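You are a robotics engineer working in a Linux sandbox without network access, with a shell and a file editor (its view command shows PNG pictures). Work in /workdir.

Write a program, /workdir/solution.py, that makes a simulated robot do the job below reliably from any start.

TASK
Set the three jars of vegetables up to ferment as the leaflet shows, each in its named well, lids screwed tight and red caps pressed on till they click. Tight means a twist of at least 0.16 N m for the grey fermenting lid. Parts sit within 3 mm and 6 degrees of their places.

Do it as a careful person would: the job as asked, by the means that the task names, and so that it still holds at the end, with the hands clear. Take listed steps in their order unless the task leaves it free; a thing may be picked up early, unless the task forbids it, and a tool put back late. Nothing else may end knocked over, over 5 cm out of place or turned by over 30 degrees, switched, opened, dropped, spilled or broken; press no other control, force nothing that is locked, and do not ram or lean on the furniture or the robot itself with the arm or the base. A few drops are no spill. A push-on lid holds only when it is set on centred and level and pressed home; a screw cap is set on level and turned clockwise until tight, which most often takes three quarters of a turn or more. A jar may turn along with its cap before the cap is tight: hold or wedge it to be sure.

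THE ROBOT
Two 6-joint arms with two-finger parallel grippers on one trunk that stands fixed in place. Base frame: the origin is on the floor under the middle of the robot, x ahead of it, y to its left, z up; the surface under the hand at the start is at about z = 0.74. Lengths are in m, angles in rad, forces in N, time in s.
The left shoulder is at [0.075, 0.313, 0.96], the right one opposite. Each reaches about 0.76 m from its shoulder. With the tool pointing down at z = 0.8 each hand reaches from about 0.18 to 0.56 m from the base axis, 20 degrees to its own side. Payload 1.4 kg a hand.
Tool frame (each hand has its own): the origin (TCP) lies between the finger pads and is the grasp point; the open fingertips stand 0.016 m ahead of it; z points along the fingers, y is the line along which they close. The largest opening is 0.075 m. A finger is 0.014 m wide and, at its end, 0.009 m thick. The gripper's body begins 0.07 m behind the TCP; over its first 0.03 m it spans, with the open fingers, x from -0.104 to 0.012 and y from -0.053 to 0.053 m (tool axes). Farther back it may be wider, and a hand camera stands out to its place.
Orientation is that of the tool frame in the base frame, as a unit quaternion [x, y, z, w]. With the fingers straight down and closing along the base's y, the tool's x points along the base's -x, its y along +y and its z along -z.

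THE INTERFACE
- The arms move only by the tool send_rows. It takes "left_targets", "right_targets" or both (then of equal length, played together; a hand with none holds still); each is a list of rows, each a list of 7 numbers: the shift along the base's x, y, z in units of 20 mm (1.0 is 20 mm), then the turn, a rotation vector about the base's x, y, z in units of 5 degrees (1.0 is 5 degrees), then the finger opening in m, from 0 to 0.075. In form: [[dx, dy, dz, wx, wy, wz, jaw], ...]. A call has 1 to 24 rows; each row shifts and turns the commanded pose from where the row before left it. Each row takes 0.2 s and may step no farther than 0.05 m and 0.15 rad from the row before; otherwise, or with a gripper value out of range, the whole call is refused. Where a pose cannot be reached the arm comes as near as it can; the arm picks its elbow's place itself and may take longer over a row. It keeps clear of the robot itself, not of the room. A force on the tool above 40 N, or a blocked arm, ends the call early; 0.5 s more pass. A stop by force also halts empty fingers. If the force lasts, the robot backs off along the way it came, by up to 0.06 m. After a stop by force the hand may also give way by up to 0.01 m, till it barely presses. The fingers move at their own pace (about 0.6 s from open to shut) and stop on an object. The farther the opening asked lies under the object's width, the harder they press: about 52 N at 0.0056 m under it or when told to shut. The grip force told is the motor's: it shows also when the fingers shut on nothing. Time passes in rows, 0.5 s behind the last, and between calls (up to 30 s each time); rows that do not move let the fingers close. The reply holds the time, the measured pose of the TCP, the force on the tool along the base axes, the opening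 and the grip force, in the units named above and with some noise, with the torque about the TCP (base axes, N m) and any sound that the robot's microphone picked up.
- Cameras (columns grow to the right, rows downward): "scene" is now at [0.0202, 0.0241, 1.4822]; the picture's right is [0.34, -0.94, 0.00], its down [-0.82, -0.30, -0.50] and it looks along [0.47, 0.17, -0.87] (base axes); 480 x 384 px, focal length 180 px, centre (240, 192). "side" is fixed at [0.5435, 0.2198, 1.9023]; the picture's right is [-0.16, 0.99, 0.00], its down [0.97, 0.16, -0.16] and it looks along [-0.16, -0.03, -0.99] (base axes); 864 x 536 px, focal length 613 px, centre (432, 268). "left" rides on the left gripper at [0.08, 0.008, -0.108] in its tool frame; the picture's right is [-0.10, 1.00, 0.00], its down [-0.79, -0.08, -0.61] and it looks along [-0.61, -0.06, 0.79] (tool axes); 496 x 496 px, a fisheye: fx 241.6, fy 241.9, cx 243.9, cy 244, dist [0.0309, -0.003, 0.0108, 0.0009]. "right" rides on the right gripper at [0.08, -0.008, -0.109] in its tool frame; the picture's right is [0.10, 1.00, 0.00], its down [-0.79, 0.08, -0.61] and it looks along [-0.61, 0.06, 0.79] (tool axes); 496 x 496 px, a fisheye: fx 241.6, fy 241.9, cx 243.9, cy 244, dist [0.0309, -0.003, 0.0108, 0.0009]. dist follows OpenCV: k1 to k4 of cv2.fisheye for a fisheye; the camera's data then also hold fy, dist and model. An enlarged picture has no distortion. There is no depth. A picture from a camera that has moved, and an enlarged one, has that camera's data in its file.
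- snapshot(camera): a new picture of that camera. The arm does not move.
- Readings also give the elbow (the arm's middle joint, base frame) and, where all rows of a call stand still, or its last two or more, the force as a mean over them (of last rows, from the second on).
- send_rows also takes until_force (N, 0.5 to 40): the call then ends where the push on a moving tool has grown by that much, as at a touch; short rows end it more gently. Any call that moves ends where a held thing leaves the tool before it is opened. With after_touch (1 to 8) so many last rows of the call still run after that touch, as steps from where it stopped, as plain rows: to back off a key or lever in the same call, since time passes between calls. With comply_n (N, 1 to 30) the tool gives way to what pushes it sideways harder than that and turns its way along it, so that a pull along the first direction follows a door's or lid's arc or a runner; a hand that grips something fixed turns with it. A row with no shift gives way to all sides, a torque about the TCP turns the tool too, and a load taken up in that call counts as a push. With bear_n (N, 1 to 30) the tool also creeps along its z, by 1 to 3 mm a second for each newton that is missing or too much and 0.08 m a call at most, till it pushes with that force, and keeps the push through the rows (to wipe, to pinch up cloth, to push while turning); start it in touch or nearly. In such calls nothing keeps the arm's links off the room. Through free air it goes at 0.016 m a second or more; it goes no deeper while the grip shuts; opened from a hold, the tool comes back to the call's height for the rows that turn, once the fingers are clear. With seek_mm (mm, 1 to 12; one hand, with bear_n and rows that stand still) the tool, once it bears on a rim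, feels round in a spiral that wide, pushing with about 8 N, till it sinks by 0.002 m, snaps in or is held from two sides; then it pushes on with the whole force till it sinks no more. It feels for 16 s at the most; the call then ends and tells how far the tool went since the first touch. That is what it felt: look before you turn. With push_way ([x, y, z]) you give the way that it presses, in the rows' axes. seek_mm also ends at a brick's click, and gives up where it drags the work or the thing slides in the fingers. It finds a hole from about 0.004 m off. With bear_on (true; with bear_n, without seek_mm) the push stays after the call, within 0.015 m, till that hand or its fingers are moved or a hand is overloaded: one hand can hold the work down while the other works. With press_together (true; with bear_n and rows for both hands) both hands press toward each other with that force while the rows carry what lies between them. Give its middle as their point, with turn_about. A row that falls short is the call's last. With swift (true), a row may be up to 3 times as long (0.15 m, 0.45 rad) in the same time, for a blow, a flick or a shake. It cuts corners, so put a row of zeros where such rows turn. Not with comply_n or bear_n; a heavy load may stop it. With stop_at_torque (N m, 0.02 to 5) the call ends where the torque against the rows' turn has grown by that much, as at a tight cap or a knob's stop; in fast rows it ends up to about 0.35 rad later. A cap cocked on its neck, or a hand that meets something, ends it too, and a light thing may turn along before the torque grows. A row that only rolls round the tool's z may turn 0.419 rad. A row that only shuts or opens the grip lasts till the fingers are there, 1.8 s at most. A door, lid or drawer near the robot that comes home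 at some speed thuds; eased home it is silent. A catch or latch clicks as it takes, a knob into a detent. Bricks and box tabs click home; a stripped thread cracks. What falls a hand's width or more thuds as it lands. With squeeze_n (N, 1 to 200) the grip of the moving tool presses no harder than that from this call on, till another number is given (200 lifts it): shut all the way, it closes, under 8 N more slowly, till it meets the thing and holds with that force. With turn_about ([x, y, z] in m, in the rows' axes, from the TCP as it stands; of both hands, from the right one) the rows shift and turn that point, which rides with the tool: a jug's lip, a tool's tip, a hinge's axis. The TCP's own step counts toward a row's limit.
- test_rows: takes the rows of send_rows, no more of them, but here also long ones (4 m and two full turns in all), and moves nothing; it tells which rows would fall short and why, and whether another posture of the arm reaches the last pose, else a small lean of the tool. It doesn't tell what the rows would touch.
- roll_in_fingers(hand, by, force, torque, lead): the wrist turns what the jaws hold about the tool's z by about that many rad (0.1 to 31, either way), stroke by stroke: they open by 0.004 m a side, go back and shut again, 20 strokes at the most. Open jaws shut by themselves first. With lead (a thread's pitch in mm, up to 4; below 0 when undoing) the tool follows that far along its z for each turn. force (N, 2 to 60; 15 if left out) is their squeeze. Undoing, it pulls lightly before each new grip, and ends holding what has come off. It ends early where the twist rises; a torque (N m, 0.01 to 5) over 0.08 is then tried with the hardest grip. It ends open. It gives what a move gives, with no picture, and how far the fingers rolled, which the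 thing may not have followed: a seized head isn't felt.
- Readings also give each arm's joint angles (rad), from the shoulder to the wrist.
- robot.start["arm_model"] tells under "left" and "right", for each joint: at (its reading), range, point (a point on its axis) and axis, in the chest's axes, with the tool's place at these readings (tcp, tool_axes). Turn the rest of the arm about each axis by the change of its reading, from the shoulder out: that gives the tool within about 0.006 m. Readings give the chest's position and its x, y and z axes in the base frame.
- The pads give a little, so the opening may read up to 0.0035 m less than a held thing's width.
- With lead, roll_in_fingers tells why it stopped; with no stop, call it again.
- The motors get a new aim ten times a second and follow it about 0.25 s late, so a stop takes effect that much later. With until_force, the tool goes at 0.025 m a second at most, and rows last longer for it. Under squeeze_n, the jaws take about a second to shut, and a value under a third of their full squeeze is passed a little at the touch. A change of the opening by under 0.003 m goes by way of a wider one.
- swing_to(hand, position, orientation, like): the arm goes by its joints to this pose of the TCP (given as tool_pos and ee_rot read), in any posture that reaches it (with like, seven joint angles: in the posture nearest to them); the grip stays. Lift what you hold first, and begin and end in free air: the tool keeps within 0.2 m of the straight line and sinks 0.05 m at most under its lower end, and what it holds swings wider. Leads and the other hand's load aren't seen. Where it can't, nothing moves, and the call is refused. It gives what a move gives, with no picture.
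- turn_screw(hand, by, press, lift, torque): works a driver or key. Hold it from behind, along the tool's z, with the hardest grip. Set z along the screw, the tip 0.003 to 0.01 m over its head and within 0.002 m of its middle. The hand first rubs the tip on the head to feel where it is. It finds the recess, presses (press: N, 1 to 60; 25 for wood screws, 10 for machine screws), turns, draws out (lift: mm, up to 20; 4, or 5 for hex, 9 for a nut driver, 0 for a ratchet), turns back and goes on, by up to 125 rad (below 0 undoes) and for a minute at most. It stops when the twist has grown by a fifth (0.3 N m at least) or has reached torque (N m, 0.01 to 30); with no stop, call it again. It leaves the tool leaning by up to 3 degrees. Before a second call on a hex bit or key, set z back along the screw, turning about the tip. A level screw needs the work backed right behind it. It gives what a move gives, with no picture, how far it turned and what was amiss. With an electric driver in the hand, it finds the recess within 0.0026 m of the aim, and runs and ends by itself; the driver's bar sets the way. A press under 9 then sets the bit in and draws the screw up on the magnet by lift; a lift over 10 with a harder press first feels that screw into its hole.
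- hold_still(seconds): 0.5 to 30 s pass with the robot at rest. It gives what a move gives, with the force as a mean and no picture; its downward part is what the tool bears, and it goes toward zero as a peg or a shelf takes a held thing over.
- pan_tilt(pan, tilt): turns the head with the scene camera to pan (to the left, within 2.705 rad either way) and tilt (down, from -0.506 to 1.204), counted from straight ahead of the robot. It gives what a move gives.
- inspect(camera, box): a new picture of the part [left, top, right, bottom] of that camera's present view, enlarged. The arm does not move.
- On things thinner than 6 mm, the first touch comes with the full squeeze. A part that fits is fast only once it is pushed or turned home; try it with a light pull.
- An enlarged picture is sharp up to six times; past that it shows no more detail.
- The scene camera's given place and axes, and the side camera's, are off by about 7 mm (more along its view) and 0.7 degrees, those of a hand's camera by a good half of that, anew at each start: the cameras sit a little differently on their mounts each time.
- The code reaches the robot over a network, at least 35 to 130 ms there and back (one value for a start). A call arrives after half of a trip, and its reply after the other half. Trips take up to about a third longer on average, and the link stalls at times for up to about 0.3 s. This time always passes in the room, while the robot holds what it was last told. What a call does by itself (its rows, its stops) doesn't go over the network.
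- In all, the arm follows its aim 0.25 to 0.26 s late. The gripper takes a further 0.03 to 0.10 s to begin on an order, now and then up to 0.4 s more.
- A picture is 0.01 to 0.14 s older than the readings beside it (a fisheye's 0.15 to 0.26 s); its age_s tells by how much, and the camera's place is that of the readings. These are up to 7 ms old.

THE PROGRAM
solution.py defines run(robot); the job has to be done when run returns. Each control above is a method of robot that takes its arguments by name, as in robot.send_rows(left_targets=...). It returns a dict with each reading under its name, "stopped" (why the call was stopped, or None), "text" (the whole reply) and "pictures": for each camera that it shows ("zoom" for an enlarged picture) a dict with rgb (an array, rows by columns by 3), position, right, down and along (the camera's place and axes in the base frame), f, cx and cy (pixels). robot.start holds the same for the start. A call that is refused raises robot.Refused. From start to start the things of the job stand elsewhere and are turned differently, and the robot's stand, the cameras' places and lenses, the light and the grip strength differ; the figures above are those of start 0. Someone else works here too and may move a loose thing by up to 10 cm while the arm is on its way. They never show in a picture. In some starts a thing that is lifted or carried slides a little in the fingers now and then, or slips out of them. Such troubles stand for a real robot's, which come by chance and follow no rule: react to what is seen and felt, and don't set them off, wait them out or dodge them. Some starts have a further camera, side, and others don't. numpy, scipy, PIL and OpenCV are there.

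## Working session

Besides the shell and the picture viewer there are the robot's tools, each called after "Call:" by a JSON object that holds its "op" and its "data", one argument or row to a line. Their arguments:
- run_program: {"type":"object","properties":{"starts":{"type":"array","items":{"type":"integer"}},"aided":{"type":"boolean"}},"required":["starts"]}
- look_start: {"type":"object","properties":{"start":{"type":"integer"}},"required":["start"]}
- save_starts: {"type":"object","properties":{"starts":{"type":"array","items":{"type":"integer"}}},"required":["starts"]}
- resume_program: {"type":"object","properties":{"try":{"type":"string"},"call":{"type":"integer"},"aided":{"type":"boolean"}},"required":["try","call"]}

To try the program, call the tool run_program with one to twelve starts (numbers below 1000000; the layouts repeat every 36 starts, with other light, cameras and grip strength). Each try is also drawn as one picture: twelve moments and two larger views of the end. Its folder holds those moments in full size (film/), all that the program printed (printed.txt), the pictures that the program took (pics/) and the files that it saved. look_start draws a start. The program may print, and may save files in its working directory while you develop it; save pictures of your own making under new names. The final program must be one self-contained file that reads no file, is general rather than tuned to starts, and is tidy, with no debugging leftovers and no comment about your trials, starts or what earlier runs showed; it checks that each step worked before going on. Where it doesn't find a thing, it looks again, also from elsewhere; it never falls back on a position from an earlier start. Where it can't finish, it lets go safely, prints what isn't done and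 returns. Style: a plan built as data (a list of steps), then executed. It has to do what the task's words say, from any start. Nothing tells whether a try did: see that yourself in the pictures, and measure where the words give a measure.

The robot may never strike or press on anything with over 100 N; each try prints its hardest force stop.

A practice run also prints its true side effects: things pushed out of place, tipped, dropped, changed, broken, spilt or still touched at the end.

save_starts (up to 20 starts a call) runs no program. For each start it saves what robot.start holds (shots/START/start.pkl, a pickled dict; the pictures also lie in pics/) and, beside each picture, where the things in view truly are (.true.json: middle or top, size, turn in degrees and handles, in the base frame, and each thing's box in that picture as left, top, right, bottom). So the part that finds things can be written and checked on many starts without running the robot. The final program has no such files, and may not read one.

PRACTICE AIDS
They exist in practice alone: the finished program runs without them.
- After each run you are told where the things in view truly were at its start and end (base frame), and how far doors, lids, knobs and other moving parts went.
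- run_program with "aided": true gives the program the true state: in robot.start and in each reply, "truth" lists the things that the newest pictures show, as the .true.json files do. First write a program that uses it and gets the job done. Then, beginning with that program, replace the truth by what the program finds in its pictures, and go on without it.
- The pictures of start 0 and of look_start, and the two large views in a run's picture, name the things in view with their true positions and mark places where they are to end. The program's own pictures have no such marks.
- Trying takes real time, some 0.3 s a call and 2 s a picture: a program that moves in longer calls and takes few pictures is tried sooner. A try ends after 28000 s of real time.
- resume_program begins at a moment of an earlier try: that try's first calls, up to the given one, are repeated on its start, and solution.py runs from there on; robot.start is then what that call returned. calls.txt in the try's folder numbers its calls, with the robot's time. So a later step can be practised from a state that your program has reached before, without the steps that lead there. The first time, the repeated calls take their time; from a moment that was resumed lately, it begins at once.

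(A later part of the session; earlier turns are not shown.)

```bash
cd /workdir/dev; cat src/40_sight.py
```

```text
# ---------------------------------------------------------------------------- seeing

def blueness(tones):
    return tones[..., 1] - tones[..., 0]


class Look:
    """A picture, the way to locate its camera, and the colour that the table has in it."""

    def __init__(self, view, locate, table_tone):
        self.view, self.locate, self.table_tone, self.colours = view, locate, table_tone, {}

    def local(self, points):
        return carry(inverse(self.locate()[0]), points)

    def likeness(self, colour, points):
        """How much the picture has this colour at these points of the room, from 0 to 1."""
        if colour not in self.colours:
            vivid = norm(COLOURS[colour][:2])
            leeway = [0.07 + 0.17 * vivid, 0.07 + 0.17 * vivid, 0.24 + 0.3 * min(vivid, 0.6)]
            apart = (self.view.tone - self.table_tone - COLOURS[colour]) / leeway
            self.colours[colour] = np.exp(-0.5 * (apart ** 2).sum(-1)).astype(np.float32)
        return sample(self.colours[colour], self.view.project(self.local(points)))


@dataclass
class Fit:
    twist: np.ndarray
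    information: np.ndarray
    pull: np.ndarray
    share: float
    points: np.ndarray
    likeness: float = 0.0


class Sight:
    """Finds the things with the head's and the hands' cameras and keeps track of them."""

    FURNITURE = ("leaflet", "stand", "rack")
    PARTS = ("jar", "cap", "float", "weight", "lid", "airlock")

    def __init__(self, robot, belief, arms):
        self.robot, self.belief, self.arms = robot, belief, arms
        self.head = belief.add(spreads(7, 14, 0.7, 0.7))
        self.lens = {name: View(robot.start["pictures"][name]) for name in ("scene", *arms)}
        self.tones, self.table, self.aimed, self.mirages = {}, None, set(), []
        self.things = [Thing(belief, kind) for kind in self.FURNITURE]
        self.things += [Thing(belief, kind, name) for kind in ("well", "jar") for name in VEGETABLES]
        self.things += [Thing(belief, kind) for kind in self.PARTS[1:] for _ in VEGETABLES]

    def all(self, kind):
        return [thing for thing in self.things if thing.kind == kind]

    def one(self, kind, colour=None):
        return next(thing for thing in self.all(kind) if colour in (None, thing.colour))

    def placed(self):
        """The things whose place is known, with their poses."""
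        return [(thing, thing.frame) for thing in self.things if thing.is_known()]

    def lose(self, thing):
        """Forgets where a thing is, and with it all that sat on it."""
        for other in self.things:
            if other.parent is thing:
                self.lose(other)
        thing.last_seen, thing.known, thing.parent, thing.home = thing.middle, False, None, False

    def inside_table(self, points):
        """How far points lie inside the table's edges."""
        sides = unit(np.roll(self.table, -1, 0) - self.table)
        offsets = points[..., None, :2] - self.table
        return (sides[:, 0] * offsets[..., 1] - sides[:, 1] * offsets[..., 0]).min(-1)

    def table_points(self, step, margin=0.0):
        low, high = self.table.min(0), self.table.max(0)
        points = grid(np.arange(low[0], high[0], step), np.arange(low[1], high[1], step), [TABLE_Z])
        return points[self.inside_table(points) > margin]

    def cells(self, across, along, overlap=0.06):
        """The corners of the table's parts, when it is divided so; they overlap by that share."""
        sides = sorted((self.table[1] - self.table[0], self.table[3] - self.table[0]), key=norm)
        sides = np.array(sides) / [[across], [along]]
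        cells = grid(range(across), range(along))[:, None] + grid(*[[-overlap, 1 + overlap]] * 2)
        return np.insert(self.table[0] + cells @ sides, 2, TABLE_Z, axis=-1)

    def onto_furniture(self, points):
        """Points of the table, lifted onto the stand or the rack where they lie under one."""
        for thing, frame in self.placed():
            if thing.kind in ("stand", "rack"):
                under = shape_distance(thing.shape, carry(inverse(frame), points + 0.008 * UP)) < 0
                points = points + under[:, None] * thing.shape.height * UP
        return points

    # ---- taking pictures

    def take(self, camera, box=None):
        if box is None:
            view = View(self.robot.snapshot(camera=camera)["pictures"][camera])
            self.lens[camera] = view
        else:
            view = View(self.robot.inspect(camera=camera, box=[float(edge) for edge in box])["pictures"]["zoom"])
        if camera == "scene":
            look = Look(view, lambda: self.belief.join(fixed(view.told), self.head), None)
        else:
            arm = self.arms[camera]
            arm.follow(view.told @ inverse(arm.camera_in_tool))
            look = Look(view, arm.locate_camera, None)
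        if self.table is None:
            self.table = self.find_table(look)
        points = look.local(self.table_points(0.012))
        tones = sample(view.tone, view.project(points))[view.shows(points)]
        least = blueness(self.tones[camera]) - 0.15 if camera in self.tones else -1.0
        tones = tones[(tones[:, 2] > 3.9) & (blueness(tones) > least)]
        if len(tones) > 40:
            self.tones[camera] = np.median(tones[blueness(tones) > np.percentile(blueness(tones), 80) - 0.06], 0)
        look.table_tone = self.tones.get(camera, self.tones.get("scene"))
        return look

    def box_round(self, camera, points, least):
        """A box of the camera's shape round these points of its frame, at least that many pixels high."""
        lens = self.lens[camera]
        pixels = lens.project(points)
        shape = lens.size / lens.size[1]
        half = shape * min(max((np.ptp(pixels, axis=0) / shape).max(), least), 0.75 * lens.size[1]) / 2
        middle = np.clip((pixels.min(0) + pixels.max(0)) / 2, half, lens.size - half)
        return np.r_[middle - half, middle + half]

    @staticmethod
    def find_table(look):
        """Corners of the table, the bluest patch of its size, counter-clockwise."""
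        blue = cv2.GaussianBlur(blueness(look.view.tone), (0, 0), 0.7)
        xs, ys = span(0.7, 0.01), span(1.3, 0.01)
        cells, size = grid(xs, ys, [0.0]), (TABLE_SIZE / 0.01).round().astype(int)
        level, best = None, (-np.inf, None)
        for frame in pose([0.55, 0.2, TABLE_Z]) @ spin(span(25 * DEG, 1 * DEG)):
            points = look.local(carry(frame, cells))
            shown, values = look.view.shows(points), sample(blue, look.view.project(points))
            level = np.percentile(values[shown], 92) - 0.15 if level is None else level
            votes = (((values - level) / 0.08).clip(-1, 1) * shown).reshape(len(xs), len(ys))
            score = cv2.boxFilter(votes, -1, size[::-1].tolist(), borderType=cv2.BORDER_CONSTANT)
            best = max(best, (score.max(), frame @ pose(cells[score.argmax()])), key=lambda choice: choice[0])
        if best[0] < 0:
            raise Trouble("the table is not in view")
        return carry(best[1], np.c_[[(-1, -1), (1, -1), (1, 1), (-1, 1)] * TABLE_SIZE / 2, np.zeros(4)])[:, :2]

    # ---- measuring things that are roughly known

    def unhidden(self, look, points, others):
        """Which of these points of the room the picture shows, given the other things."""
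        camera = look.locate()[0]
        shown = look.view.shows(carry(inverse(camera), points))
        middle, eye = points.mean(0), camera[:3, 3]
        reach, way = norm(points - middle, axis=1).max() + 0.11, unit(eye - middle)
        for other, frame in others:
            if other.shape.prism or norm(np.cross(frame[:3, 3] - middle, way)) < reach:
                local = carry(inverse(frame), np.r_[points, [eye]])
                shown &= ~hidden_by(other.shape, local[:-1], local[-1])
        return shown

    @staticmethod
    def is_veiled(look, thing, others):
        """Whether a thing is seen through the wall of a clear one, other than its own base."""
        ray = np.linspace(thing.middle, look.locate()[0][:3, 3], 60)
        return any(shape_distance(other.shape, carry(inverse(frame), ray)).min() < 0.003 for other, frame in others
                   if other.kind in ("jar", "airlock") and other is not thing.parent and not thing.shape.prism)

    def visible_outline(self, look, shape, frame, others):
        """The rows of a shape's outline that show with it at this pose, and their share of all."""
        eye = (inverse(frame) @ look.locate()[0])[:3, 3]
        rows = outline(shape, eye, 2.5 * norm(eye) / look.view.focal[0])
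        shown = self.unhidden(look, carry(frame, rows[:, :3]), others)
        return rows[shown], shown.mean()

    def fit(self, look, thing, frame, prior, others):
        """Fits a thing's outline, starting from this pose in the room."""
        camera = look.locate()[0]
        seen = inverse(camera) @ frame
        rows = self.visible_outline(look, thing.shape, frame, others)[0]
        twist = search_outline(look.view, seen, rows, prior) if len(rows) >= 10 else np.zeros(6)
        fit = Fit(*fit_outline(look.view, seen, lambda at: self.visible_outline(look, thing.shape, camera @ at, others)[0],
                               twist, prior, (2.0, 1.3, 1.0)))
        if thing.shape.dye and not (thing.known and thing.parent):
            points = carry(frame @ nudge(fit.twist), np.array(thing.shape.dye) * MM)
            likeness = look.likeness(thing.colour, points)[self.unhidden(look, points, others)]
            if len(likeness) > 3:
                fit.likeness = likeness.mean()
                fit.share *= min((0.65 if thing.known else 0.4) + 2 * fit.likeness, 1.0)
        return fit

    def absorb(self, look, seen, slopes, fit, doubt=1.0):
        """Takes a fit in, no firmer than the outline's model deserves."""
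        points = carry(seen, fit.points)
        middle, size = points.mean(0), norm(points.std(0))
        blur = doubt * np.hypot(0.3 * norm(middle) / look.view.focal[0], 0.12 * MM)
        floor = np.diag([blur ** 2] * 3 + [(1.5 * blur / size) ** 2] * 3)
        floor[:3, :3] += np.outer(middle, middle) * (0.7 * blur / size) ** 2
        about = adjoint(inverse(seen) @ pose(middle))
        damping = np.linalg.inv(np.eye(6) + fit.information @ about @ floor @ about.T)
        self.belief.absorb(slopes, damping @ fit.information, damping @ fit.pull)

    def measure(self, look, thing, placed):
        """Whether a thing is where it is thought to be, or close by; None if the picture cannot tell."""
        others = [entry for entry in placed if entry[0] is not thing]
        frame = thing.frame
        seen, slopes = relative(thing.locate(), look.locate())
        rows, showing = self.visible_outline(look, thing.shape, frame, others)
        if len(rows) < 16 or (showing < 0.3 and not thing.shape.prism):
            return None
        fit = self.fit(look, thing, frame, self.belief.spread(slopes), others)
        if fit.share < 0.7 and showing > 0.5:
            play = slopes[:, thing.part] * thing.play
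            wider = self.fit(look, thing, frame, self.belief.spread(slopes) + play @ play.T, others)
            if wider.share > max(fit.share + 0.15, 0.6):
                self.belief.loosen(thing.part, thing.play)
                fit = wider
        thing.match = fit.share
        if fit.share < 0.45:
            plain = showing > 0.7 and len(rows) > 30 and not self.is_veiled(look, thing, others)
            return False if plain and fit.share * fit.likeness < 0.15 else None
        self.absorb(look, seen, slopes, fit, (1.0 if fit.share > 0.65 else 3.0) * (5 if thing.kind in ("rack", "leaflet") else 1))
        return True

    def register(self, look, placed):
        """Lays the outlines of all things on the picture at once, where the camera's place is too vague."""
        world, middles = [np.zeros((0, 6))], []
        for thing, frame in placed:
            if thing.kind not in ("rack", "leaflet") and not thing.in_hand():
                rows = self.visible_outline(look, thing.shape, frame, [entry for entry in placed if entry[0] is not thing])[0]
                world.append(np.c_[carry(frame, rows[:, :3]), rows[:, 3:] @ frame[:3, :3].T])
                middles += [(len(rows) * (thing.kind != "stand"), thing)]
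        world = np.concatenate(world)
        if len(world) < 60:
            return
        frame, moves = max(middles, key=lambda entry: entry[0])[1].locate()
        moves = np.r_[(adjoint(pose(-frame[:3, 3])) @ moves)[:3], 0 * moves[3:]]
        seen, slopes = relative((np.eye(4), moves), look.locate())
        prior, flow = self.belief.spread(slopes), look.view.flow(seen, world[::10, :3])
        if np.einsum("nij,jk,nik->", flow, prior, flow) / len(flow) < 6 ** 2:
            return
        twist = search_outline(look.view, seen, world, prior)
        fit = Fit(*fit_outline(look.view, seen, lambda at: world[look.view.shows(carry(at, world[:, :3]))],
                               twist, prior, (4.0, 3.0, 2.0, 1.5)))
        if fit.share > 0.3:
            self.absorb(look, seen, slopes, fit, 5.0)

    def observe(self, look, things):
        """Measures these things in one picture; tells of each whether it is there."""
        self.register(look, self.placed())
        verdicts = {}
        for thing in things:
            if thing.is_known():
                verdicts[thing] = self.measure(look, thing, self.placed())
        return verdicts

    # ---- finding things anew

    def scan(self, look, thing, places, stance):
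        """The best of these places for a thing in one stance: a list of (score, pose)."""
        shape, camera = thing.shape, look.locate()[0]
        places = places[look.view.shows(look.local(places + (stance @ [0, 0, shape.height / 2, 1])[:3]))]
        colour = np.ones(len(places))
        if shape.dye:
            dye = carry(stance, np.array(shape.dye) * MM)
            for some in (dye[::len(dye) // 3], dye):
                colour = look.likeness(thing.colour, places[:, None] + some).mean(1) if len(places) else colour
                places, colour = places[colour > 0.2], colour[colour > 0.2]
        if not len(places):
            return []
        best = np.argsort(-colour)[:400 if shape.prism else None]
        places, colour = places[best], colour[best]
        frames = pose(places) @ stance
        eyes = (inverse(frames) @ camera)[:, :3, 3]
        facing, usual = np.arctan2(eyes[:, 1], eyes[:, 0]), np.median(eyes, 0)
        turned = frames @ spin((facing - np.arctan2(usual[1], usual[0])) * (not shape.prism))
        rows = outline(shape, usual, 2 * MM)
        points, pixels, normals = look.view.trace(inverse(camera) @ turned, rows[::max(len(rows) // 60, 1)])
        shown = look.view.shows(points)
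        blur = max((2.4 if shape.prism else 1.6) * MM * look.view.focal[0] / norm(usual), 1.0)
        score = (look.view.support(pixels, normals, blur) * shown).sum(1) / np.maximum(shown.sum(1), 0.8 * shown.shape[1])
        score *= np.minimum(0.3 + 1.4 * colour, 1) * max(blur / 1.6, 1.0)
        found = []
        while score.max() > 0.15 and len(found) < 6:
            found.append((score.max(), frames[score.argmax()]))
            score[norm(places - places[score.argmax()], axis=1) < (0.05 if shape.prism else 0.012)] = 0
        return found

    def discover(self, looks, rests, wanted, trials):
        """Looks for these like things, by trials of (places, stance), and takes the best fits for them."""
        shape, placed, fits = wanted[0].shape, self.placed(), []
        finds = [(score, look, frame) for look, rest in zip(looks, rests) for trial in trials
                 for score, frame in self.scan(rest, wanted[0], *trial)]
        for score, look, frame in sorted(finds, key=lambda find: -find[0]):
            rivals = sum(norm((fit[2] - frame) @ [0, 0, shape.height / 2, 1]) < 0.03 for fit in fits)
            if len(fits) < 8 * len(wanted) and rivals < 5 and self.is_vacant(shape, frame, placed):
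                fit = self.fit_resting(look, wanted[0], frame, placed)
                showing = self.visible_outline(look, shape, frame, placed)[1]
                merit = fit.share * min(showing + 0.35, 1.0) * min(0.6 + 1.2 * score, 1.0) * (0.92 if lean(frame) > 1 else 1.0)
                fits.append((merit, look, frame @ nudge(fit.twist)))
        waiting = list(wanted)
        for merit, look, frame in sorted(fits, key=lambda fit: -fit[0]):
            if waiting and merit > (0.45 if shape.dye else 0.55) and self.is_vacant(shape, frame, self.placed()):
                self.lay(waiting[-1], frame, 25)
                self.adopt(look, waiting.pop())

    @staticmethod
    def table_spread(shape, frame, across, twirl):
        """Spread of something that rests on the table; upright round things have no turn to speak of."""
        return spreads(across, 0.3, 0.2, twirl if shape.prism or lean(frame) > 1 else 0.0)

    def fit_resting(self, look, thing, frame, others):
        """Fits a thing's outline, taking it to rest on the table close to this pose."""
        about = adjoint(pose(axes=frame[:3, :3].T)) * self.table_spread(thing.shape, frame, 4, 3)
        return self.fit(look, thing, frame, about @ about.T, others)

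    def lay(self, thing, frame, across):
        """Takes a thing to rest on the table, to within so many mm."""
        thing.put(None, frame, self.table_spread(thing.shape, frame, across, 5), self.table_spread(thing.shape, frame, 10, 6))

    def adopt(self, look, thing):
        """Ties a thing that was just found to the picture that it was found in."""
        seen, slopes = relative(thing.locate(), look.locate())
        play = slopes[:, thing.part] * thing.play / 8
        others = [entry for entry in self.placed() if entry[0] is not thing]
        self.absorb(look, seen, slopes, self.fit(look, thing, thing.frame, play @ play.T + 1e-8 * np.eye(6), others))

    @staticmethod
    def is_vacant(shape, frame, placed):
        """Whether a shape at this pose would leave the known things their room."""
        core = [(0, 0, shape.height / 2 / MM)] + [point for radius, bottom, top in shape.bodies
                                                  for point in ring(0.7 * radius, (bottom + top) / 2, 6)]
        core = carry(frame, np.array(core) * MM)
        return all(shape_distance(other.shape, carry(inverse(at), core)).min() > 0 for other, at in placed)

    def missing(self, kind):
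        """Groups of like things of a kind whose place is not known."""
        lost = [thing for thing in self.all(kind) if not thing.known]
        return [[thing for thing in lost if thing.colour == colour] for colour in dict.fromkeys(t.colour for t in lost)]

    def unexplained(self, look):
        """A picture with only those lines left that lie on the table and belong to no known thing."""
        free = look.view.silhouette(look.local(np.c_[self.table, np.full(4, TABLE_Z)]))
        for thing, frame in self.placed():
            if thing.kind != "well":
                free &= ~look.view.silhouette(look.local(carry(frame, hull_of(thing.shape))))
        return Look(look.view.only(free), look.locate, look.table_tone)

    def promising(self, looks, thing, places, height):
        """The places over which a picture shows the thing's colour or, for a clear one, edges unaccounted for."""
        points, keep = places + height * UP, np.zeros(len(places), bool)
        for look in looks:
            local = look.local(points)
            if thing.shape.dye:
                aside = thing.shape.bodies[0][0] * 0.7 * MM * np.array(ring(1, 0, 3))
                likely = look.likeness(thing.colour, points[:, None] + aside).mean(1) > 0.15
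            else:
                blur = 7 * MM * look.view.focal[0] / np.median(local[:, 2].clip(0.1))
                likely = sample(cv2.GaussianBlur(norm(look.view.lines, axis=2), (0, 0), blur), look.view.project(local)) > 0.17
            keep |= likely & look.view.shows(local)
        for kind, place in self.mirages:
            keep &= (kind != thing.kind) | (norm(places[:, :2] - place[:2], axis=1) > 0.02)
        return places[keep]

    def search(self, looks, kinds, near=None):
        """Finds what is missing of these kinds in these pictures; near a given point, also what has fallen over."""
        for wanted in [group for kind in kinds for group in self.missing(kind)]:
            thing, shape = wanted[0], wanted[0].shape
            rests = looks if shape.dye else [self.unexplained(look) for look in looks]
            places = self.table_points(0.008 if shape.prism else 0.0035)
            if near is not None:
                places = places[norm(places[:, :2] - near[:2], axis=1) < 0.2]
            if shape.prism:
                trials = [(places, stance) for stance in spin(span(0.7 if thing.kind == "leaflet" else np.pi / 2, 0.05))]
            else:
                places = self.onto_furniture(places)
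                height = shape.dye[0][2] * MM if shape.dye else 0.65 * shape.height
                trials = [(self.promising(rests, thing, places, height), np.eye(4))]
                if near is not None:
                    places = self.promising(rests, thing, places[::2], shape.bodies[-1][0] * MM)
                    trials += [(places, stance) for stance in fallen_stances(thing.kind)]
            self.discover(looks, rests, wanted, trials)

    def name_wells(self, looks):
        """Gives each well of the stand the vegetable whose colour its floor has."""
        stand = self.one("stand")
        seats = pose([[0, step * WELL_PITCH, WELL_FLOOR] for step in (-1, 0, 1)])
        floors = carry(stand.frame @ seats, np.array(ring(8, 0)) * MM)
        likeness = np.max([[(look.likeness(name, floors) * look.view.shows(look.local(floors))).mean(1)
                            for name in VEGETABLES] for look in looks], 0)
        order = max(itertools.permutations(range(3)), key=lambda order: likeness[range(3), order].sum())
        if np.sort(likeness[range(3), order])[1] < 0.15:
            raise Trouble("the wells' colours are not to be seen")
        for name, index in zip(VEGETABLES, order):
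            self.one("well", name).put(stand, seats[index], spreads(0.15, 0.1, 0.1), np.zeros(6))

    def survey(self):
        """Checks all things with the head's camera and looks for the missing; the arms must be aside."""
        camera = self.take("scene").locate()[0]
        stand = self.one("stand")
        before = stand.frame

        def zoom(corners):
            return self.take("scene", self.box_round("scene", carry(inverse(camera), np.r_[corners, corners + 0.08 * UP]), 70))

        whole = zoom(self.cells(1, 1)[0])
        for thing, there in self.observe(whole, [self.one(kind) for kind in self.FURNITURE]).items():
            thing.known = there is not False
        self.search([whole], self.FURNITURE)
        if not stand.known:
            raise Trouble("the stand is not to be seen")
        if (stand.frame.T @ before)[0, 0] < 0:
            stand.rest = stand.rest @ spin(np.pi)
        looks = [zoom(corners) for corners in self.cells(2, 3)]
        if not self.one("well").known:
            self.name_wells(looks)
        verdicts = [self.observe(look, self.things) for look in looks]
        for thing in self.things:
            said = [verdict.get(thing) for verdict in verdicts]
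            if (thing.parent is None or thing.kind == "cap") and not thing.shape.prism and False in said and True not in said:
                self.lose(thing)
        self.search(looks, self.PARTS)

    # ---- the hands' cameras

    def hand_look(self, side, box=None):
        """A picture of a hand's camera in which the gripper itself is left out."""
        arm = self.arms[side]
        if side not in self.aimed:
            self.aim_camera(arm)
        look = self.take(side, box)
        tool = relative(arm.locate(), look.locate())[0]
        for corners in (on_finger(FINGER_HULL, arm.opening, 1), on_finger(FINGER_HULL, arm.opening, -1), np.array(PALM_HULL) * MM):
            look.view.open[look.view.silhouette(carry(tool, corners))] = 0
        return look

    def aim_camera(self, arm):
        """Learns from the open fingertips how a hand's camera sits on its mount."""
        rows = finger_outline(arm.opening)
        look = self.take(arm.side, self.box_round(arm.side, carry(inverse(arm.camera_in_tool), rows[:, :3]), 200))
        seen, slopes = relative(arm.locate(), look.locate())
        prior = self.belief.spread(slopes)
        twist = search_outline(look.view, seen, rows, prior)
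        fit = Fit(*fit_outline(look.view, seen, lambda at: rows, twist, prior, (4.0, 3.0, 2.0, 1.3, 1.0)))
        if fit.share > 0.7:
            self.absorb(look, seen, slopes, fit)
            self.aimed.add(arm.side)

    def glance(self, side):
        """Measures all that a hand's whole picture shows; gives the picture and the verdicts."""
        look = self.hand_look(side)
        eye = look.locate()[0][:3, 3]
        near = [thing for thing, frame in self.placed()
                if thing.kind not in ("rack", "leaflet") and norm(frame[:3, 3] - eye) < 0.5]
        plainness = {"stand": 0, "well": 2, "jar": 2, "airlock": 3}
        return look, self.observe(look, sorted(near, key=lambda thing: (plainness.get(thing.kind, 1), norm(thing.middle - eye))))

    def comb(self, side, middle):
        """Looks for all that is missing in a hand's enlarged pictures of the table round a point."""
        self.glance(side)
        camera = self.arms[side].locate_camera()[0]
        for corners in sorted(self.cells(4, 10, 0.2), key=lambda corners: norm(corners.mean(0) - middle))[:4]:
            if any(self.missing(kind) for kind in self.PARTS):
                look = self.hand_look(side, self.box_round(side, carry(inverse(camera), corners), 120))
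                self.search([look], self.PARTS, corners.mean(0))

    def close_look(self, side, things):
        """An enlarged picture of these things from a hand's camera."""
        camera = self.arms[side].locate_camera()[0]
        points = np.concatenate([carry(thing.frame, outline(thing.shape, (inverse(thing.frame) @ camera)[:3, 3], 0.004)[:, :3])
                                 for thing in things])
        points = (points[:, None] + 0.01 * np.r_[np.eye(3), -np.eye(3)]).reshape(-1, 3)
        return self.hand_look(side, self.box_round(side, carry(inverse(camera), points), 120))

    def peer(self, side, things, context=()):
        """Measures these things in an enlarged picture of a hand's camera."""
        return self.observe(self.close_look(side, things), [*context, *things])

    def rests_otherwise(self, side, thing):
        """Whether a close picture shows that a slender part stands or lies in another way; if so, that is taken in."""
        look, others = self.close_look(side, [thing]), [entry for entry in self.placed() if entry[0] is not thing]
        places = thing.middle * [1, 1, 0] + grid(span(0.03, 0.003), span(0.03, 0.003), [TABLE_Z])
        finds = [find for stance in [np.eye(4), *fallen_stances(thing.kind)] for find in self.scan(look, thing, places, stance)[:1]]
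        frames = [thing.frame] + [frame for _, frame in sorted(finds, key=lambda find: -find[0])[:6]]
        middle = pose(np.mean(thing.shape.bodies[-1][1:]) * MM * UP)
        frames += [frame @ middle @ pose(axes=turn(np.pi * frame[2, :3])) @ inverse(middle) for frame in frames if lean(frame) > 1]
        fits = [self.fit_resting(look, thing, frame, others) for frame in frames]
        fit, frame = max(zip(fits, frames), key=lambda entry: entry[0].share)
        if fit.share < fits[0].share + 0.01 or frame[:3, 2] @ frames[0][:3, 2] > 0.9:
            return False
        self.lay(thing, frame @ nudge(fit.twist), 5)
        self.adopt(look, thing)
        return True
```

```bash
cd /workdir/dev; cat src/70_job.py
```

```text
# ---------------------------------------------------------------------------- the job

@dataclass
class Step:
    """One entry of the plan: a method of the Worker, and for "fit" the part and its jar."""
    action: str
    kind: str = ""
    vegetable: str = ""
    tries: int = 0
    done: bool = False

    def __str__(self):
        return f"{self.kind} for the {self.vegetable}" if self.kind else self.action.replace("_", " ")


def make_plan():
    """The leaflet's steps in its order, each for the three jars."""
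    def fit(*kinds):
        return [Step("fit", kind, vegetable) for kind in kinds for vegetable in VEGETABLES]

    return [Step("look_round"), Step("make_room"), *fit("jar", "weight", "lid"),
            Step("make_room"), *fit("airlock", "float", "cap"), Step("look_round")]


def fills_grip(arm):
    return abs(arm.opening - arm.part.width + 0.001) < 0.004


def is_tight(twists):
    return any(sum(twist > share * TIGHT_TWIST for twist in twists) >= count for share, count in ((1.6, 1), (1.0, 2), (0.87, 4)))


def seat_on(thing, base):
    """Where a thing's foot is in the frame of its base."""
    return (inverse(base.frame) @ thing.frame)[:3, 3]


def is_inside(thing, base):
    """Whether a part has passed the mouth of its base."""
    foot = seat_on(thing, base)
    return norm(foot[:2]) < 0.006 and foot[2] < PARTS[thing.kind].mouth - 0.0045


def in_grip(arm, height):
    """A point of the held part's axis, in the tool's frame."""
    return carry(inverse(arm.frame) @ arm.held.frame, height * UP)


def tilt_of(arm):
    """How the hand leans when the part that it holds is upright."""
    axis = (inverse(arm.frame) @ arm.held.frame)[:3, 2]
    return np.array([np.arctan2(-axis[0], -axis[2])])


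def release_height(arm):
    """How low the held part's foot is to go on its base; round a float, the fingertips must stay over the rim."""
    if arm.held.kind != "float":
        return arm.part.release
    tips = carry(inverse(arm.held.frame) @ arm.frame, np.array([[0.007, 0, 0.016], [-0.007, 0, 0.016]]))
    return np.clip(arm.part.mouth + 0.004 - tips[:, 2].min(), arm.part.release, arm.part.mouth - 0.008)


def holding_for(arm, base, grasp):
    """A function that gives the tool pose which has the held part's foot so high on base()."""
    def tool(height):
        seat = inverse(arm.frame) @ arm.held.frame
        mismatch = (grasp @ seat)[:2, :2]
        twirl = np.arctan2(mismatch[1, 0] - mismatch[0, 1], np.trace(mismatch))
        return base() @ pose(height * UP) @ spin(twirl) @ inverse(seat)
    return tool


class Worker:
    """Carries out the steps of the plan, checking each by sight and by feel."""

    MOST_TRIES = 8

    def __init__(self, robot):
        self.robot, belief = robot, Belief()
        self.arms = {side: Arm(robot, belief, side) for side in ARM_FOOT}
        self.sight = Sight(robot, belief, self.arms)
        self.planner = Planner(self.sight)
        self.trouble, self.last_aim, self.last_base = None, None, None
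        self.fumbles, self.excused, self.combed_for = 0, set(), set()

    # ---- getting about

    @staticmethod
    def park_joints(arm):
        way = np.sign(ARM_FOOT[arm.side][1])
        return solve_joints(arm.side, pose([0.1, 0.62 * way, 1.02], pointing(1.45 * way, 0.25)))

    def park(self, arm):
        if not arm.parked:
            goal = self.park_joints(arm)
            arm.travel([goal] if self.sight.table is None else self.planner.route(arm, goal, np.inf))
            arm.parked = True

    def go_over(self, arm, aim, thing=None):
        """Takes a hand to the pose aim(), pausing higher up for a look while its place is vague."""
        for other in self.arms.values():
            if other is not arm:
                self.park(other)
        self.last_aim = arm.side, aim()
        for height in (0.1, 0.05):
            if thing and arm.doubt(arm.joints_for(aim()), thing) > 0.006:
                inward = unit((ARM_FOOT[arm.side] - aim()[:3, 3]) * [1, 1, 0])
                stops = arm.joints_for(pose(height * UP + np.arange(0, 0.2, 0.02)[:, None] * inward) @ aim())
                stops = stops[joint_room(stops) > 0.05]
                if len(stops):
                    gaps = self.planner.gaps(arm, stops, WIDE_OPEN, self.planner.obstacles())
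                    arm.travel(self.planner.route(arm, stops[gaps.clip(None, 0.015).argmax()]))
                    self.sight.glance(arm.side)
        arm.travel(self.planner.route(arm, arm.joints_for(aim())))

    # ---- looking

    def lost(self):
        return {thing for thing in self.sight.things if thing.kind in PARTS and not thing.known}

    def look_round(self, step=None):
        """Looks the table over with the head's camera and, for what that does not show, with the hands'."""
        for arm in self.arms.values():
            self.park(arm)
        if self.sight.table is None or not self.sight.one("well").known:
            self.robot.pan_tilt(pan=0.25 + 0.1 * np.sin(2.0 * step.tries - 2.0) if step else 0.25, tilt=0.9)
            self.robot.hold_still(seconds=0.5)
        self.sight.survey()
        if self.lost() - self.combed_for:
            self.combed_for = self.lost()
            last_seen = max((thing.last_seen for thing in self.lost()), key=norm)
            for middle in sorted(self.sight.cells(2, 5).mean(1), key=lambda middle: norm(middle - last_seen)):
                arm, tool = self.planner.viewpoint(middle)
                if arm and self.lost():
                    arm.jaw = WIDE_OPEN
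                    self.go_over(arm, lambda: tool)
                    self.sight.comb(arm.side, middle)
            self.combed_for = self.lost()

    def check_loose(self, arm, thing):
        """Makes sure from where the hand hovers that a thing and its neighbours are there, and measures it closely."""
        before = thing.middle
        look, verdicts = self.sight.glance(arm.side)
        said = self.sight.peer(arm.side, [thing])[thing], verdicts.get(thing)
        if said[0] is False or said == (None, False):
            self.sight.lose(thing)
            self.sight.search([look], [thing.kind], before)
            if not thing.known:
                self.sight.mirages.append((thing.kind, before))
            raise (Moved if thing.known else Trouble)(f"the {thing.kind} is not where it was")
        doubtful = lean(thing.frame) > 1 or thing.match < 0.7
        if doubtful and fallen_stances(thing.kind) and self.sight.rests_otherwise(arm.side, thing):
            raise Moved(f"the {thing.kind} does not rest as it seemed to")
        gone = {other for other, there in verdicts.items() if there is False and other.is_loose()} - self.excused - {thing}
        if gone:
            self.excused |= gone
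            raise Trouble(f"one {gone.pop().kind} is not where it was")
        if norm(thing.middle - before) > 0.012:
            raise Moved(f"the {thing.kind} has shifted")

    def check_base(self, arm, base):
        """Makes sure that what the held part goes onto is there, and measures both closely."""
        verdicts = self.sight.glance(arm.side)[1]
        closely = self.sight.peer(arm.side, [base, arm.held])
        if closely[base] is False and not verdicts.get(self.sight.one("stand") if base.kind == "well" else base):
            if base.kind == "airlock":
                self.sight.lose(base)
            raise Trouble(f"the {base.kind} is not where it was")
        if closely[arm.held] is False and not verdicts.get(arm.held):
            raise Trouble(f"the {arm.held.kind} has turned in the fingers")

    def check_seat(self, arm, thing, base, strict):
        """Looks whether a part that was let go sits in its place."""
        part = PARTS[thing.kind]
        seen = self.sight.peer(arm.side, [thing], [base])[thing]
        for height in (part.seat, part.mouth - 0.012, part.mouth):
            if not seen:
                thing.put(base, pose(height * UP), spreads(2, 3, 3), spreads(2, 3, 4))
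                seen = self.sight.glance(arm.side)[1].get(thing)
        if not seen:
            self.leave_on(thing, base, part.seat)
        if seen is False and thing.kind in ("airlock", "float", "cap"):
            self.sight.lose(thing)
            raise Trouble(f"the {thing.kind} is not on the {base.kind}")
        seat = inverse(base.frame) @ thing.frame
        aside, over = norm(carry(seat, thing.shape.height / 2 * UP)[:2]), seat[2, 3] - part.seat
        amiss = over > 0.008 or strict and (over > 0.0025 or lean(seat) > 4.5 * DEG or aside > 0.0024 and not part.press)
        thing.home = not amiss or thing.kind == "float" and seat[2, 3] < part.release
        if amiss:
            raise Moved(f"the {thing.kind} sits {aside / MM:.1f} mm aside, {over / MM:.1f} mm high and leans {lean(seat) / DEG:.0f} degrees")

    # ---- taking and leaving

    def pick(self, move):
        arm, thing, part = move.arm, move.thing, move.part
        opening = part.opening if thing.is_loose() else min(part.width + part.wider + 0.004, WIDE_OPEN)

        def grasp(height=0.0):
            return raised(thing.frame @ move.grasp, height)

        arm.jaw = opening if arm.side in self.sight.aimed else WIDE_OPEN
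        self.go_over(arm, lambda: grasp(part.hover), thing)
        if arm.side not in self.sight.aimed:
            self.sight.aim_camera(arm)
        if arm.jaw != opening:
            arm.grip(opening)
        if thing.is_loose():
            self.check_loose(arm, thing)
        else:
            self.sight.glance(arm.side)
        arm.settle(grasp(part.hover), GRASP_POINT, 3 * MM)
        arm.glide(grasp(0.002))
        if self.sight.peer(arm.side, [thing])[thing] is False and thing.is_loose():
            self.sight.lose(thing)
            raise Trouble(f"the {thing.kind} is not between the fingers")
        arm.settle(grasp(), GRASP_POINT, 1.3 * MM)
        self.take_up(arm, thing, part)
        self.fumbles = 0

    @staticmethod
    def take_up(arm, thing, part):
        """Shuts the fingers on a thing, which squares it up between the pads."""
        arm.part = part
        arm.grip(0.0)
        if not fills_grip(arm):
            raise Hindered(f"the fingers shut to {arm.opening:.4f} m on the {thing.kind}")
        seat = inverse(arm.frame) @ thing.frame
        axis = seat[:3, 2]
        square = turn(np.cross(axis, unit(axis * [1, 0, 1]))) @ seat[:3, :3]
        point = carry(seat, part.grasp * UP) * [1, 0, 1]
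        thing.put(arm, pose(point, square) @ pose(-part.grasp * UP),
                  np.array([1.0 * MM, 0.4 * MM, 1.0 * MM, 0.6 * DEG, 0.6 * DEG, 0.6 * DEG]),
                  np.array([5 * MM, 0.3 * MM, 5 * MM, 0.5 * DEG, 8 * DEG, 0.5 * DEG]), point)
        arm.held = thing

    @staticmethod
    def let_go(arm, wider):
        arm.held = None
        arm.grip(min(arm.part.width + wider, WIDE_OPEN))

    def leave_on(self, thing, base, height):
        """Takes a part to rest on its base, which may have shifted under it."""
        if base.kind == "jar":
            self.sight.belief.loosen(base.part, spreads(1.2 if thing.kind == "lid" else 0.4, 0, 0))
        thing.put(base, pose(height * UP), spreads(*PARTS[thing.kind].play), spreads(2, 4, 3))

    def set_on_table(self, arm, place):
        thing = arm.held
        seated = holding_for(arm, lambda: place, self.planner.grasps(arm, thing, place, arm.part, tilt_of(arm))[1][0])
        arm.rise(0.025)
        self.go_over(arm, lambda: raised(seated(0.0), 0.02))
        self.sight.glance(arm.side)
        self.sight.peer(arm.side, [thing])
        arm.glide(raised(seated(0.0), 0.004))
        arm.settle(raised(seated(0.0), 0.004), in_grip(arm, 0), 3 * MM)
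        for _ in range(3):
            over = (thing.frame - place)[2, 3]
            if over > 0.0005 and arm.felt()[0][2] < 6:
                arm.shift(-(over + 0.001) * UP, in_grip(arm, 0), free=False)
        self.sight.lay(thing, pose((thing.frame - place)[:3, 3] * [1, 1, 0]) @ place, 2)
        self.let_go(arm, 0.02)
        arm.rise(arm.part.hover)
        if self.sight.peer(arm.side, [thing])[thing] is False:
            self.sight.lose(thing)
            raise Trouble(f"the {thing.kind} does not stay where it was set")

    def put_down(self, arm):
        """Sets what a hand holds on the handiest free spot, upright if that can be done."""
        thing, tilt = arm.held, tilt_of(arm)
        spots = self.planner.free_spots(thing, arm, arm, self.planner.obstacles(), tilt[0])
        places = [pose(spot) @ stance for spot in spots for stance in [np.eye(4), *fallen_stances(thing.kind, 8)]]
        self.set_on_table(arm, min(places, key=lambda place: 5 * lean(place)
                                   + self.planner.grasps(arm, thing, place, arm.part, tilt)[0][0]))

    def make_room(self, step):
        """Moves the parts that the hands could not get at once the jars and what goes on them stand in the way."""
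        for thing in self.sight.things:
            move = thing.is_loose() and self.planner.way_out(thing)
            if move:
                self.pick(move)
                self.set_on_table(move.arm, move.place)

    # ---- fitting

    def lower_in(self, arm, base, tool):
        """Lines the held part up over the mouth of its base and lowers it in, a little aside if it keeps catching."""
        thing, part, release = arm.held, arm.part, release_height(arm)
        over, inside = part.mouth + 0.004, max(part.mouth - 0.007, release)
        for aside in np.array([(0, 0, 0), (0, 0, 0), (2, 0, 0), (-2, 0, 0), (0, 2, 0), (0, -2, 0)]) * MM:
            aside = pose(carry(spin(tilt_and_heading(arm.frame)[1]), aside))
            arm.glide(aside @ tool(over))
            for _ in range(3):
                before = tool(over)
                self.sight.peer(arm.side, [base, thing])
                arm.settle(aside @ tool(over), in_grip(arm, 0), 1.1 * MM)
                if norm(carry(tool(over) - before, in_grip(arm, 0))) < 1.5 * MM:
                    break
            for _ in range(2):
                arm.shift(carry(aside @ tool(inside) - arm.frame, in_grip(arm, 0)), in_grip(arm, 0), free=False)
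                if seat_on(thing, base)[2] < inside + 0.002:
                    return arm.glide(aside @ tool(release), 0.006, free=False)
                if arm.felt()[0][2] > 6:
                    break
            self.sight.belief.loosen(base.part, spreads(0.6 * (base.kind == "jar"), 0, 0))
        raise Trouble(f"the {thing.kind} does not go onto the {base.kind}")

    def turning(self, arm, angle, level):
        """Joints that turn the held lid clockwise along its thread, by this angle or as far as they stay steady."""
        angles = np.arange(0, angle, TURN_STEP * np.sign(angle))
        axis = pose(arm.held.frame[:3, 3])
        path = arm.joints_for(raised(axis @ spin(-angles) @ inverse(axis) @ arm.frame, -THREAD_PITCH * angles / (2 * np.pi)))
        ease = self.planner.ease(arm, path, arm.held)
        return path[:1 + (ease[1:] > np.clip(ease[0], -0.35, level) - 0.04).cumprod().sum()]

    def screw_down(self, arm, jar):
        """Turns the lid stroke by stroke until it is tight, pressing the jar into its well so that it stays."""
        turned, twists = 0.0, []
        for _ in range(20):
            grasp, level = self.planner.stroke(arm, arm.held)
            arm.rest()
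            path, row = self.turning(arm, 3.6, level), 0
            while row + 1 < len(path) and not is_tight(twists):
                late = turned + row * TURN_STEP > 5 or max(twists, default=0) > TIGHT_TWIST / 2
                start, row = row, min(row + (5 if late else 10), len(path) - 1)
                arm.drive(path[start:row + 1], False, WEDGING_PRESS if late else 14.0)
                force, torque = arm.felt()
                if norm(force[:2]) > 13:
                    break
                twists.append(torque[2])
            arm.bear(0.0, path[row])
            turned += row * TURN_STEP
            if is_tight(twists):
                return
            if turned > 6 * np.pi:
                break
            self.regrip(arm, jar, grasp)
        raise Trouble("the lid does not get tight")

    def regrip(self, arm, jar, grasp):
        """Lets the lid go, turns the open hand back round it and takes it again."""
        lid, part = arm.held, arm.part
        axis = pose(lid.frame[:3, 3])
        self.leave_on(lid, jar, seat_on(lid, jar)[2])
        self.let_go(arm, WIDE_OPEN)
        away = spin(-np.arctan2(*(axis[:3, 3] - ARM_FOOT[arm.side])[1::-1]))
        tilts, headings = np.linspace(tilt_and_heading(away @ arm.frame), tilt_and_heading(away @ grasp), 12).T
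        arm.travel(arm.joints_for(axis @ inverse(away) @ part.held_at(headings, tilts)))
        self.sight.peer(arm.side, [lid])
        arm.settle(pose(lid.frame[:3, 3]) @ grasp, GRASP_POINT, 1.3 * MM)
        self.take_up(arm, lid, part)

    def drive_home(self, arm, base, tool):
        """Seats a part that has passed the mouth of its base: by screwing, by pressing or by centring it to drop."""
        thing, part, touching = arm.held, arm.part, arm.joints
        if thing.kind == "lid":
            arm.bear(part.press, touching)
            return self.screw_down(arm, base)
        if thing.kind == "cap":
            for force in (8.0, 14.0, 20.0, 26.0, 32.0):
                if not arm.clicked:
                    arm.bear(force, touching)
        elif part.press:
            for force in (part.press / 2, part.press):
                arm.bear(force, touching)
        if part.press:
            arm.rest()
        release = release_height(arm)
        self.sight.peer(arm.side, [base, thing])
        if not part.press:
            for _ in range(2):
                arm.settle(tool(release), in_grip(arm, thing.shape.height / 2), 0.8 * MM)
        if seat_on(thing, base)[2] > release + 0.004:
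            raise Trouble(f"the {thing.kind} does not go home")

    def base_of(self, kind, vegetable):
        onto = PARTS[kind].onto
        return self.sight.one("well", vegetable) if onto == "well" else self.sitting(onto, vegetable)

    def sitting(self, kind, vegetable):
        """The part of this kind that sits on a vegetable's stack, if there is one."""
        base = self.base_of(kind, vegetable)
        return next((thing for thing in self.sight.all(kind) if base and thing.parent is base), None)

    def fetch(self, step, base):
        """Takes the step's part in hand, by way of the table where no arm can do it all; gives that arm."""
        for _ in range(5):
            sitting = self.sitting(step.kind, step.vegetable)
            things = [sitting] if sitting else [thing for thing in self.sight.all(step.kind)
                                                if thing.is_loose() and thing.colour in (step.kind, step.vegetable)]
            if not things:
                if step.tries % 3 == 2:
                    self.combed_for, self.sight.mirages = set(), []
                raise Trouble(f"no {step.kind} is to be seen")
            move = self.planner.best_move(things, base)
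            if not np.isfinite(move.cost):
                break
            self.pick(move)
            if move.place is None:
                return move.arm
            self.set_on_table(move.arm, move.place)
        raise Trouble(f"no {step.kind} is within reach")

    def fit(self, step):
        """Puts one part in its place."""
        base = self.last_base = self.base_of(step.kind, step.vegetable)
        arm = self.busy_arm()
        if arm and (arm.part != PARTS[step.kind] or arm.held.colour not in (step.kind, step.vegetable) or self.fumbles > 1):
            self.put_down(arm)
        arm = self.busy_arm() or self.fetch(step, base)
        thing, part, arm.clicked = arm.held, arm.part, False
        if is_inside(thing, base):
            tool = holding_for(arm, lambda: base.frame, inverse(base.frame) @ arm.frame)
            if thing.kind == "lid":
                arm.drive(self.turning(arm, -0.9, 0.0), False, 14.0)
        else:
            arm.rise(0.025)
            cost, grasps = self.planner.fittings(arm, thing, base, tilt_of(arm))
            if not np.isfinite(cost[0]):
                raise Trouble(f"the {thing.kind} cannot be fitted as it is held")
            tool = holding_for(arm, lambda: base.frame, grasps[0])
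            self.go_over(arm, lambda: tool(part.mouth + 0.025), base)
            self.check_base(arm, base)
            self.lower_in(arm, base, tool)
        self.drive_home(arm, base, tool)
        self.leave_on(thing, base, part.seat)
        thing.home = thing.kind == "float"
        self.let_go(arm, part.wider)
        arm.rise(part.hover + 0.01)
        self.check_seat(arm, thing, base, strict=step.tries < self.MOST_TRIES / 2)
        if thing.kind == "cap" and not arm.clicked and step.tries < 3:
            thing.home = False
            raise Moved("the cap did not click")

    # ---- going through the plan

    def busy_arm(self):
        return next((arm for arm in self.arms.values() if arm.held), None)

    def free_hand(self, arm):
        """Finds out what a hand still holds, leaves a part that is in its place there, and draws the hand up."""
        thing, base = arm.held, self.last_base
        if thing:
            arm.grip(0.0)
            if not fills_grip(arm):
                self.sight.lose(thing)
                self.last_aim = arm.held = None
            elif base and base.is_known() and base.kind == arm.part.onto and arm.part.press and is_inside(thing, base):
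                self.leave_on(thing, base, seat_on(thing, base)[2])
                arm.held = None
        if not arm.held and not arm.jaw and arm.opening > 0.003:
            arm.grip(min(arm.opening + arm.part.wider, WIDE_OPEN))
        arm.rise(0.045)

    def recover(self):
        """After trouble: takes the hands out of the work and, if they are empty, looks everything over."""
        trouble, self.trouble = self.trouble, None
        for arm in self.arms.values():
            if not arm.parked:
                self.free_hand(arm)
        if isinstance(trouble, Hindered) and self.last_aim:
            self.planner.grudges.append(self.last_aim)
        self.fumbles += 1
        if not self.busy_arm() and self.sight.one("well").known:
            self.look_round()

    def is_done(self, step):
        if not step.kind:
            return step.done
        thing = self.sitting(step.kind, step.vegetable)
        return bool(thing and thing.home)

    def next_step(self, plan):
        """The first step that is still to do and can be done: all that comes before it on its jar is done."""
        given_up = set()
        for step in plan:
            if not self.is_done(step) and step.vegetable not in given_up:
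                if step.tries < self.MOST_TRIES:
                    return step
                if not self.sight.one("well").known:
                    break
                given_up |= {step.vegetable} - {""}
        return None

    def attempt(self, step):
        step.tries += 1
        try:
            if self.trouble:
                self.recover()
                step.tries -= 1
                return
            getattr(self, step.action)(step)
            step.done, self.planner.grudges = True, []
        except (Trouble, self.robot.Refused, ArithmeticError, LookupError, ValueError, cv2.error) as trouble:
            print(f"{step}: {trouble}")
            self.trouble = None if isinstance(trouble, Moved) else trouble

    def finish(self):
        """Sets down what is still held and takes the hands clear."""
        for arm in self.arms.values():
            for _ in range(3):
                try:
                    if self.trouble and not arm.parked:
                        self.free_hand(arm)
                    if arm.held:
                        self.put_down(arm)
                    self.park(arm)
                    break
                except (Trouble, self.robot.Refused, ValueError) as trouble:
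                    print(f"clearing the {arm.side} hand: {trouble}")
                    self.trouble = trouble


def run(robot):
    plan, worker = make_plan(), Worker(robot)
    while step := worker.next_step(plan):
        worker.attempt(step)
    worker.finish()
    undone = [str(step) for step in plan if step.kind and not worker.is_done(step)]
    print("Not done: " + ", ".join(undone) if undone else "All three jars are set up.")
```

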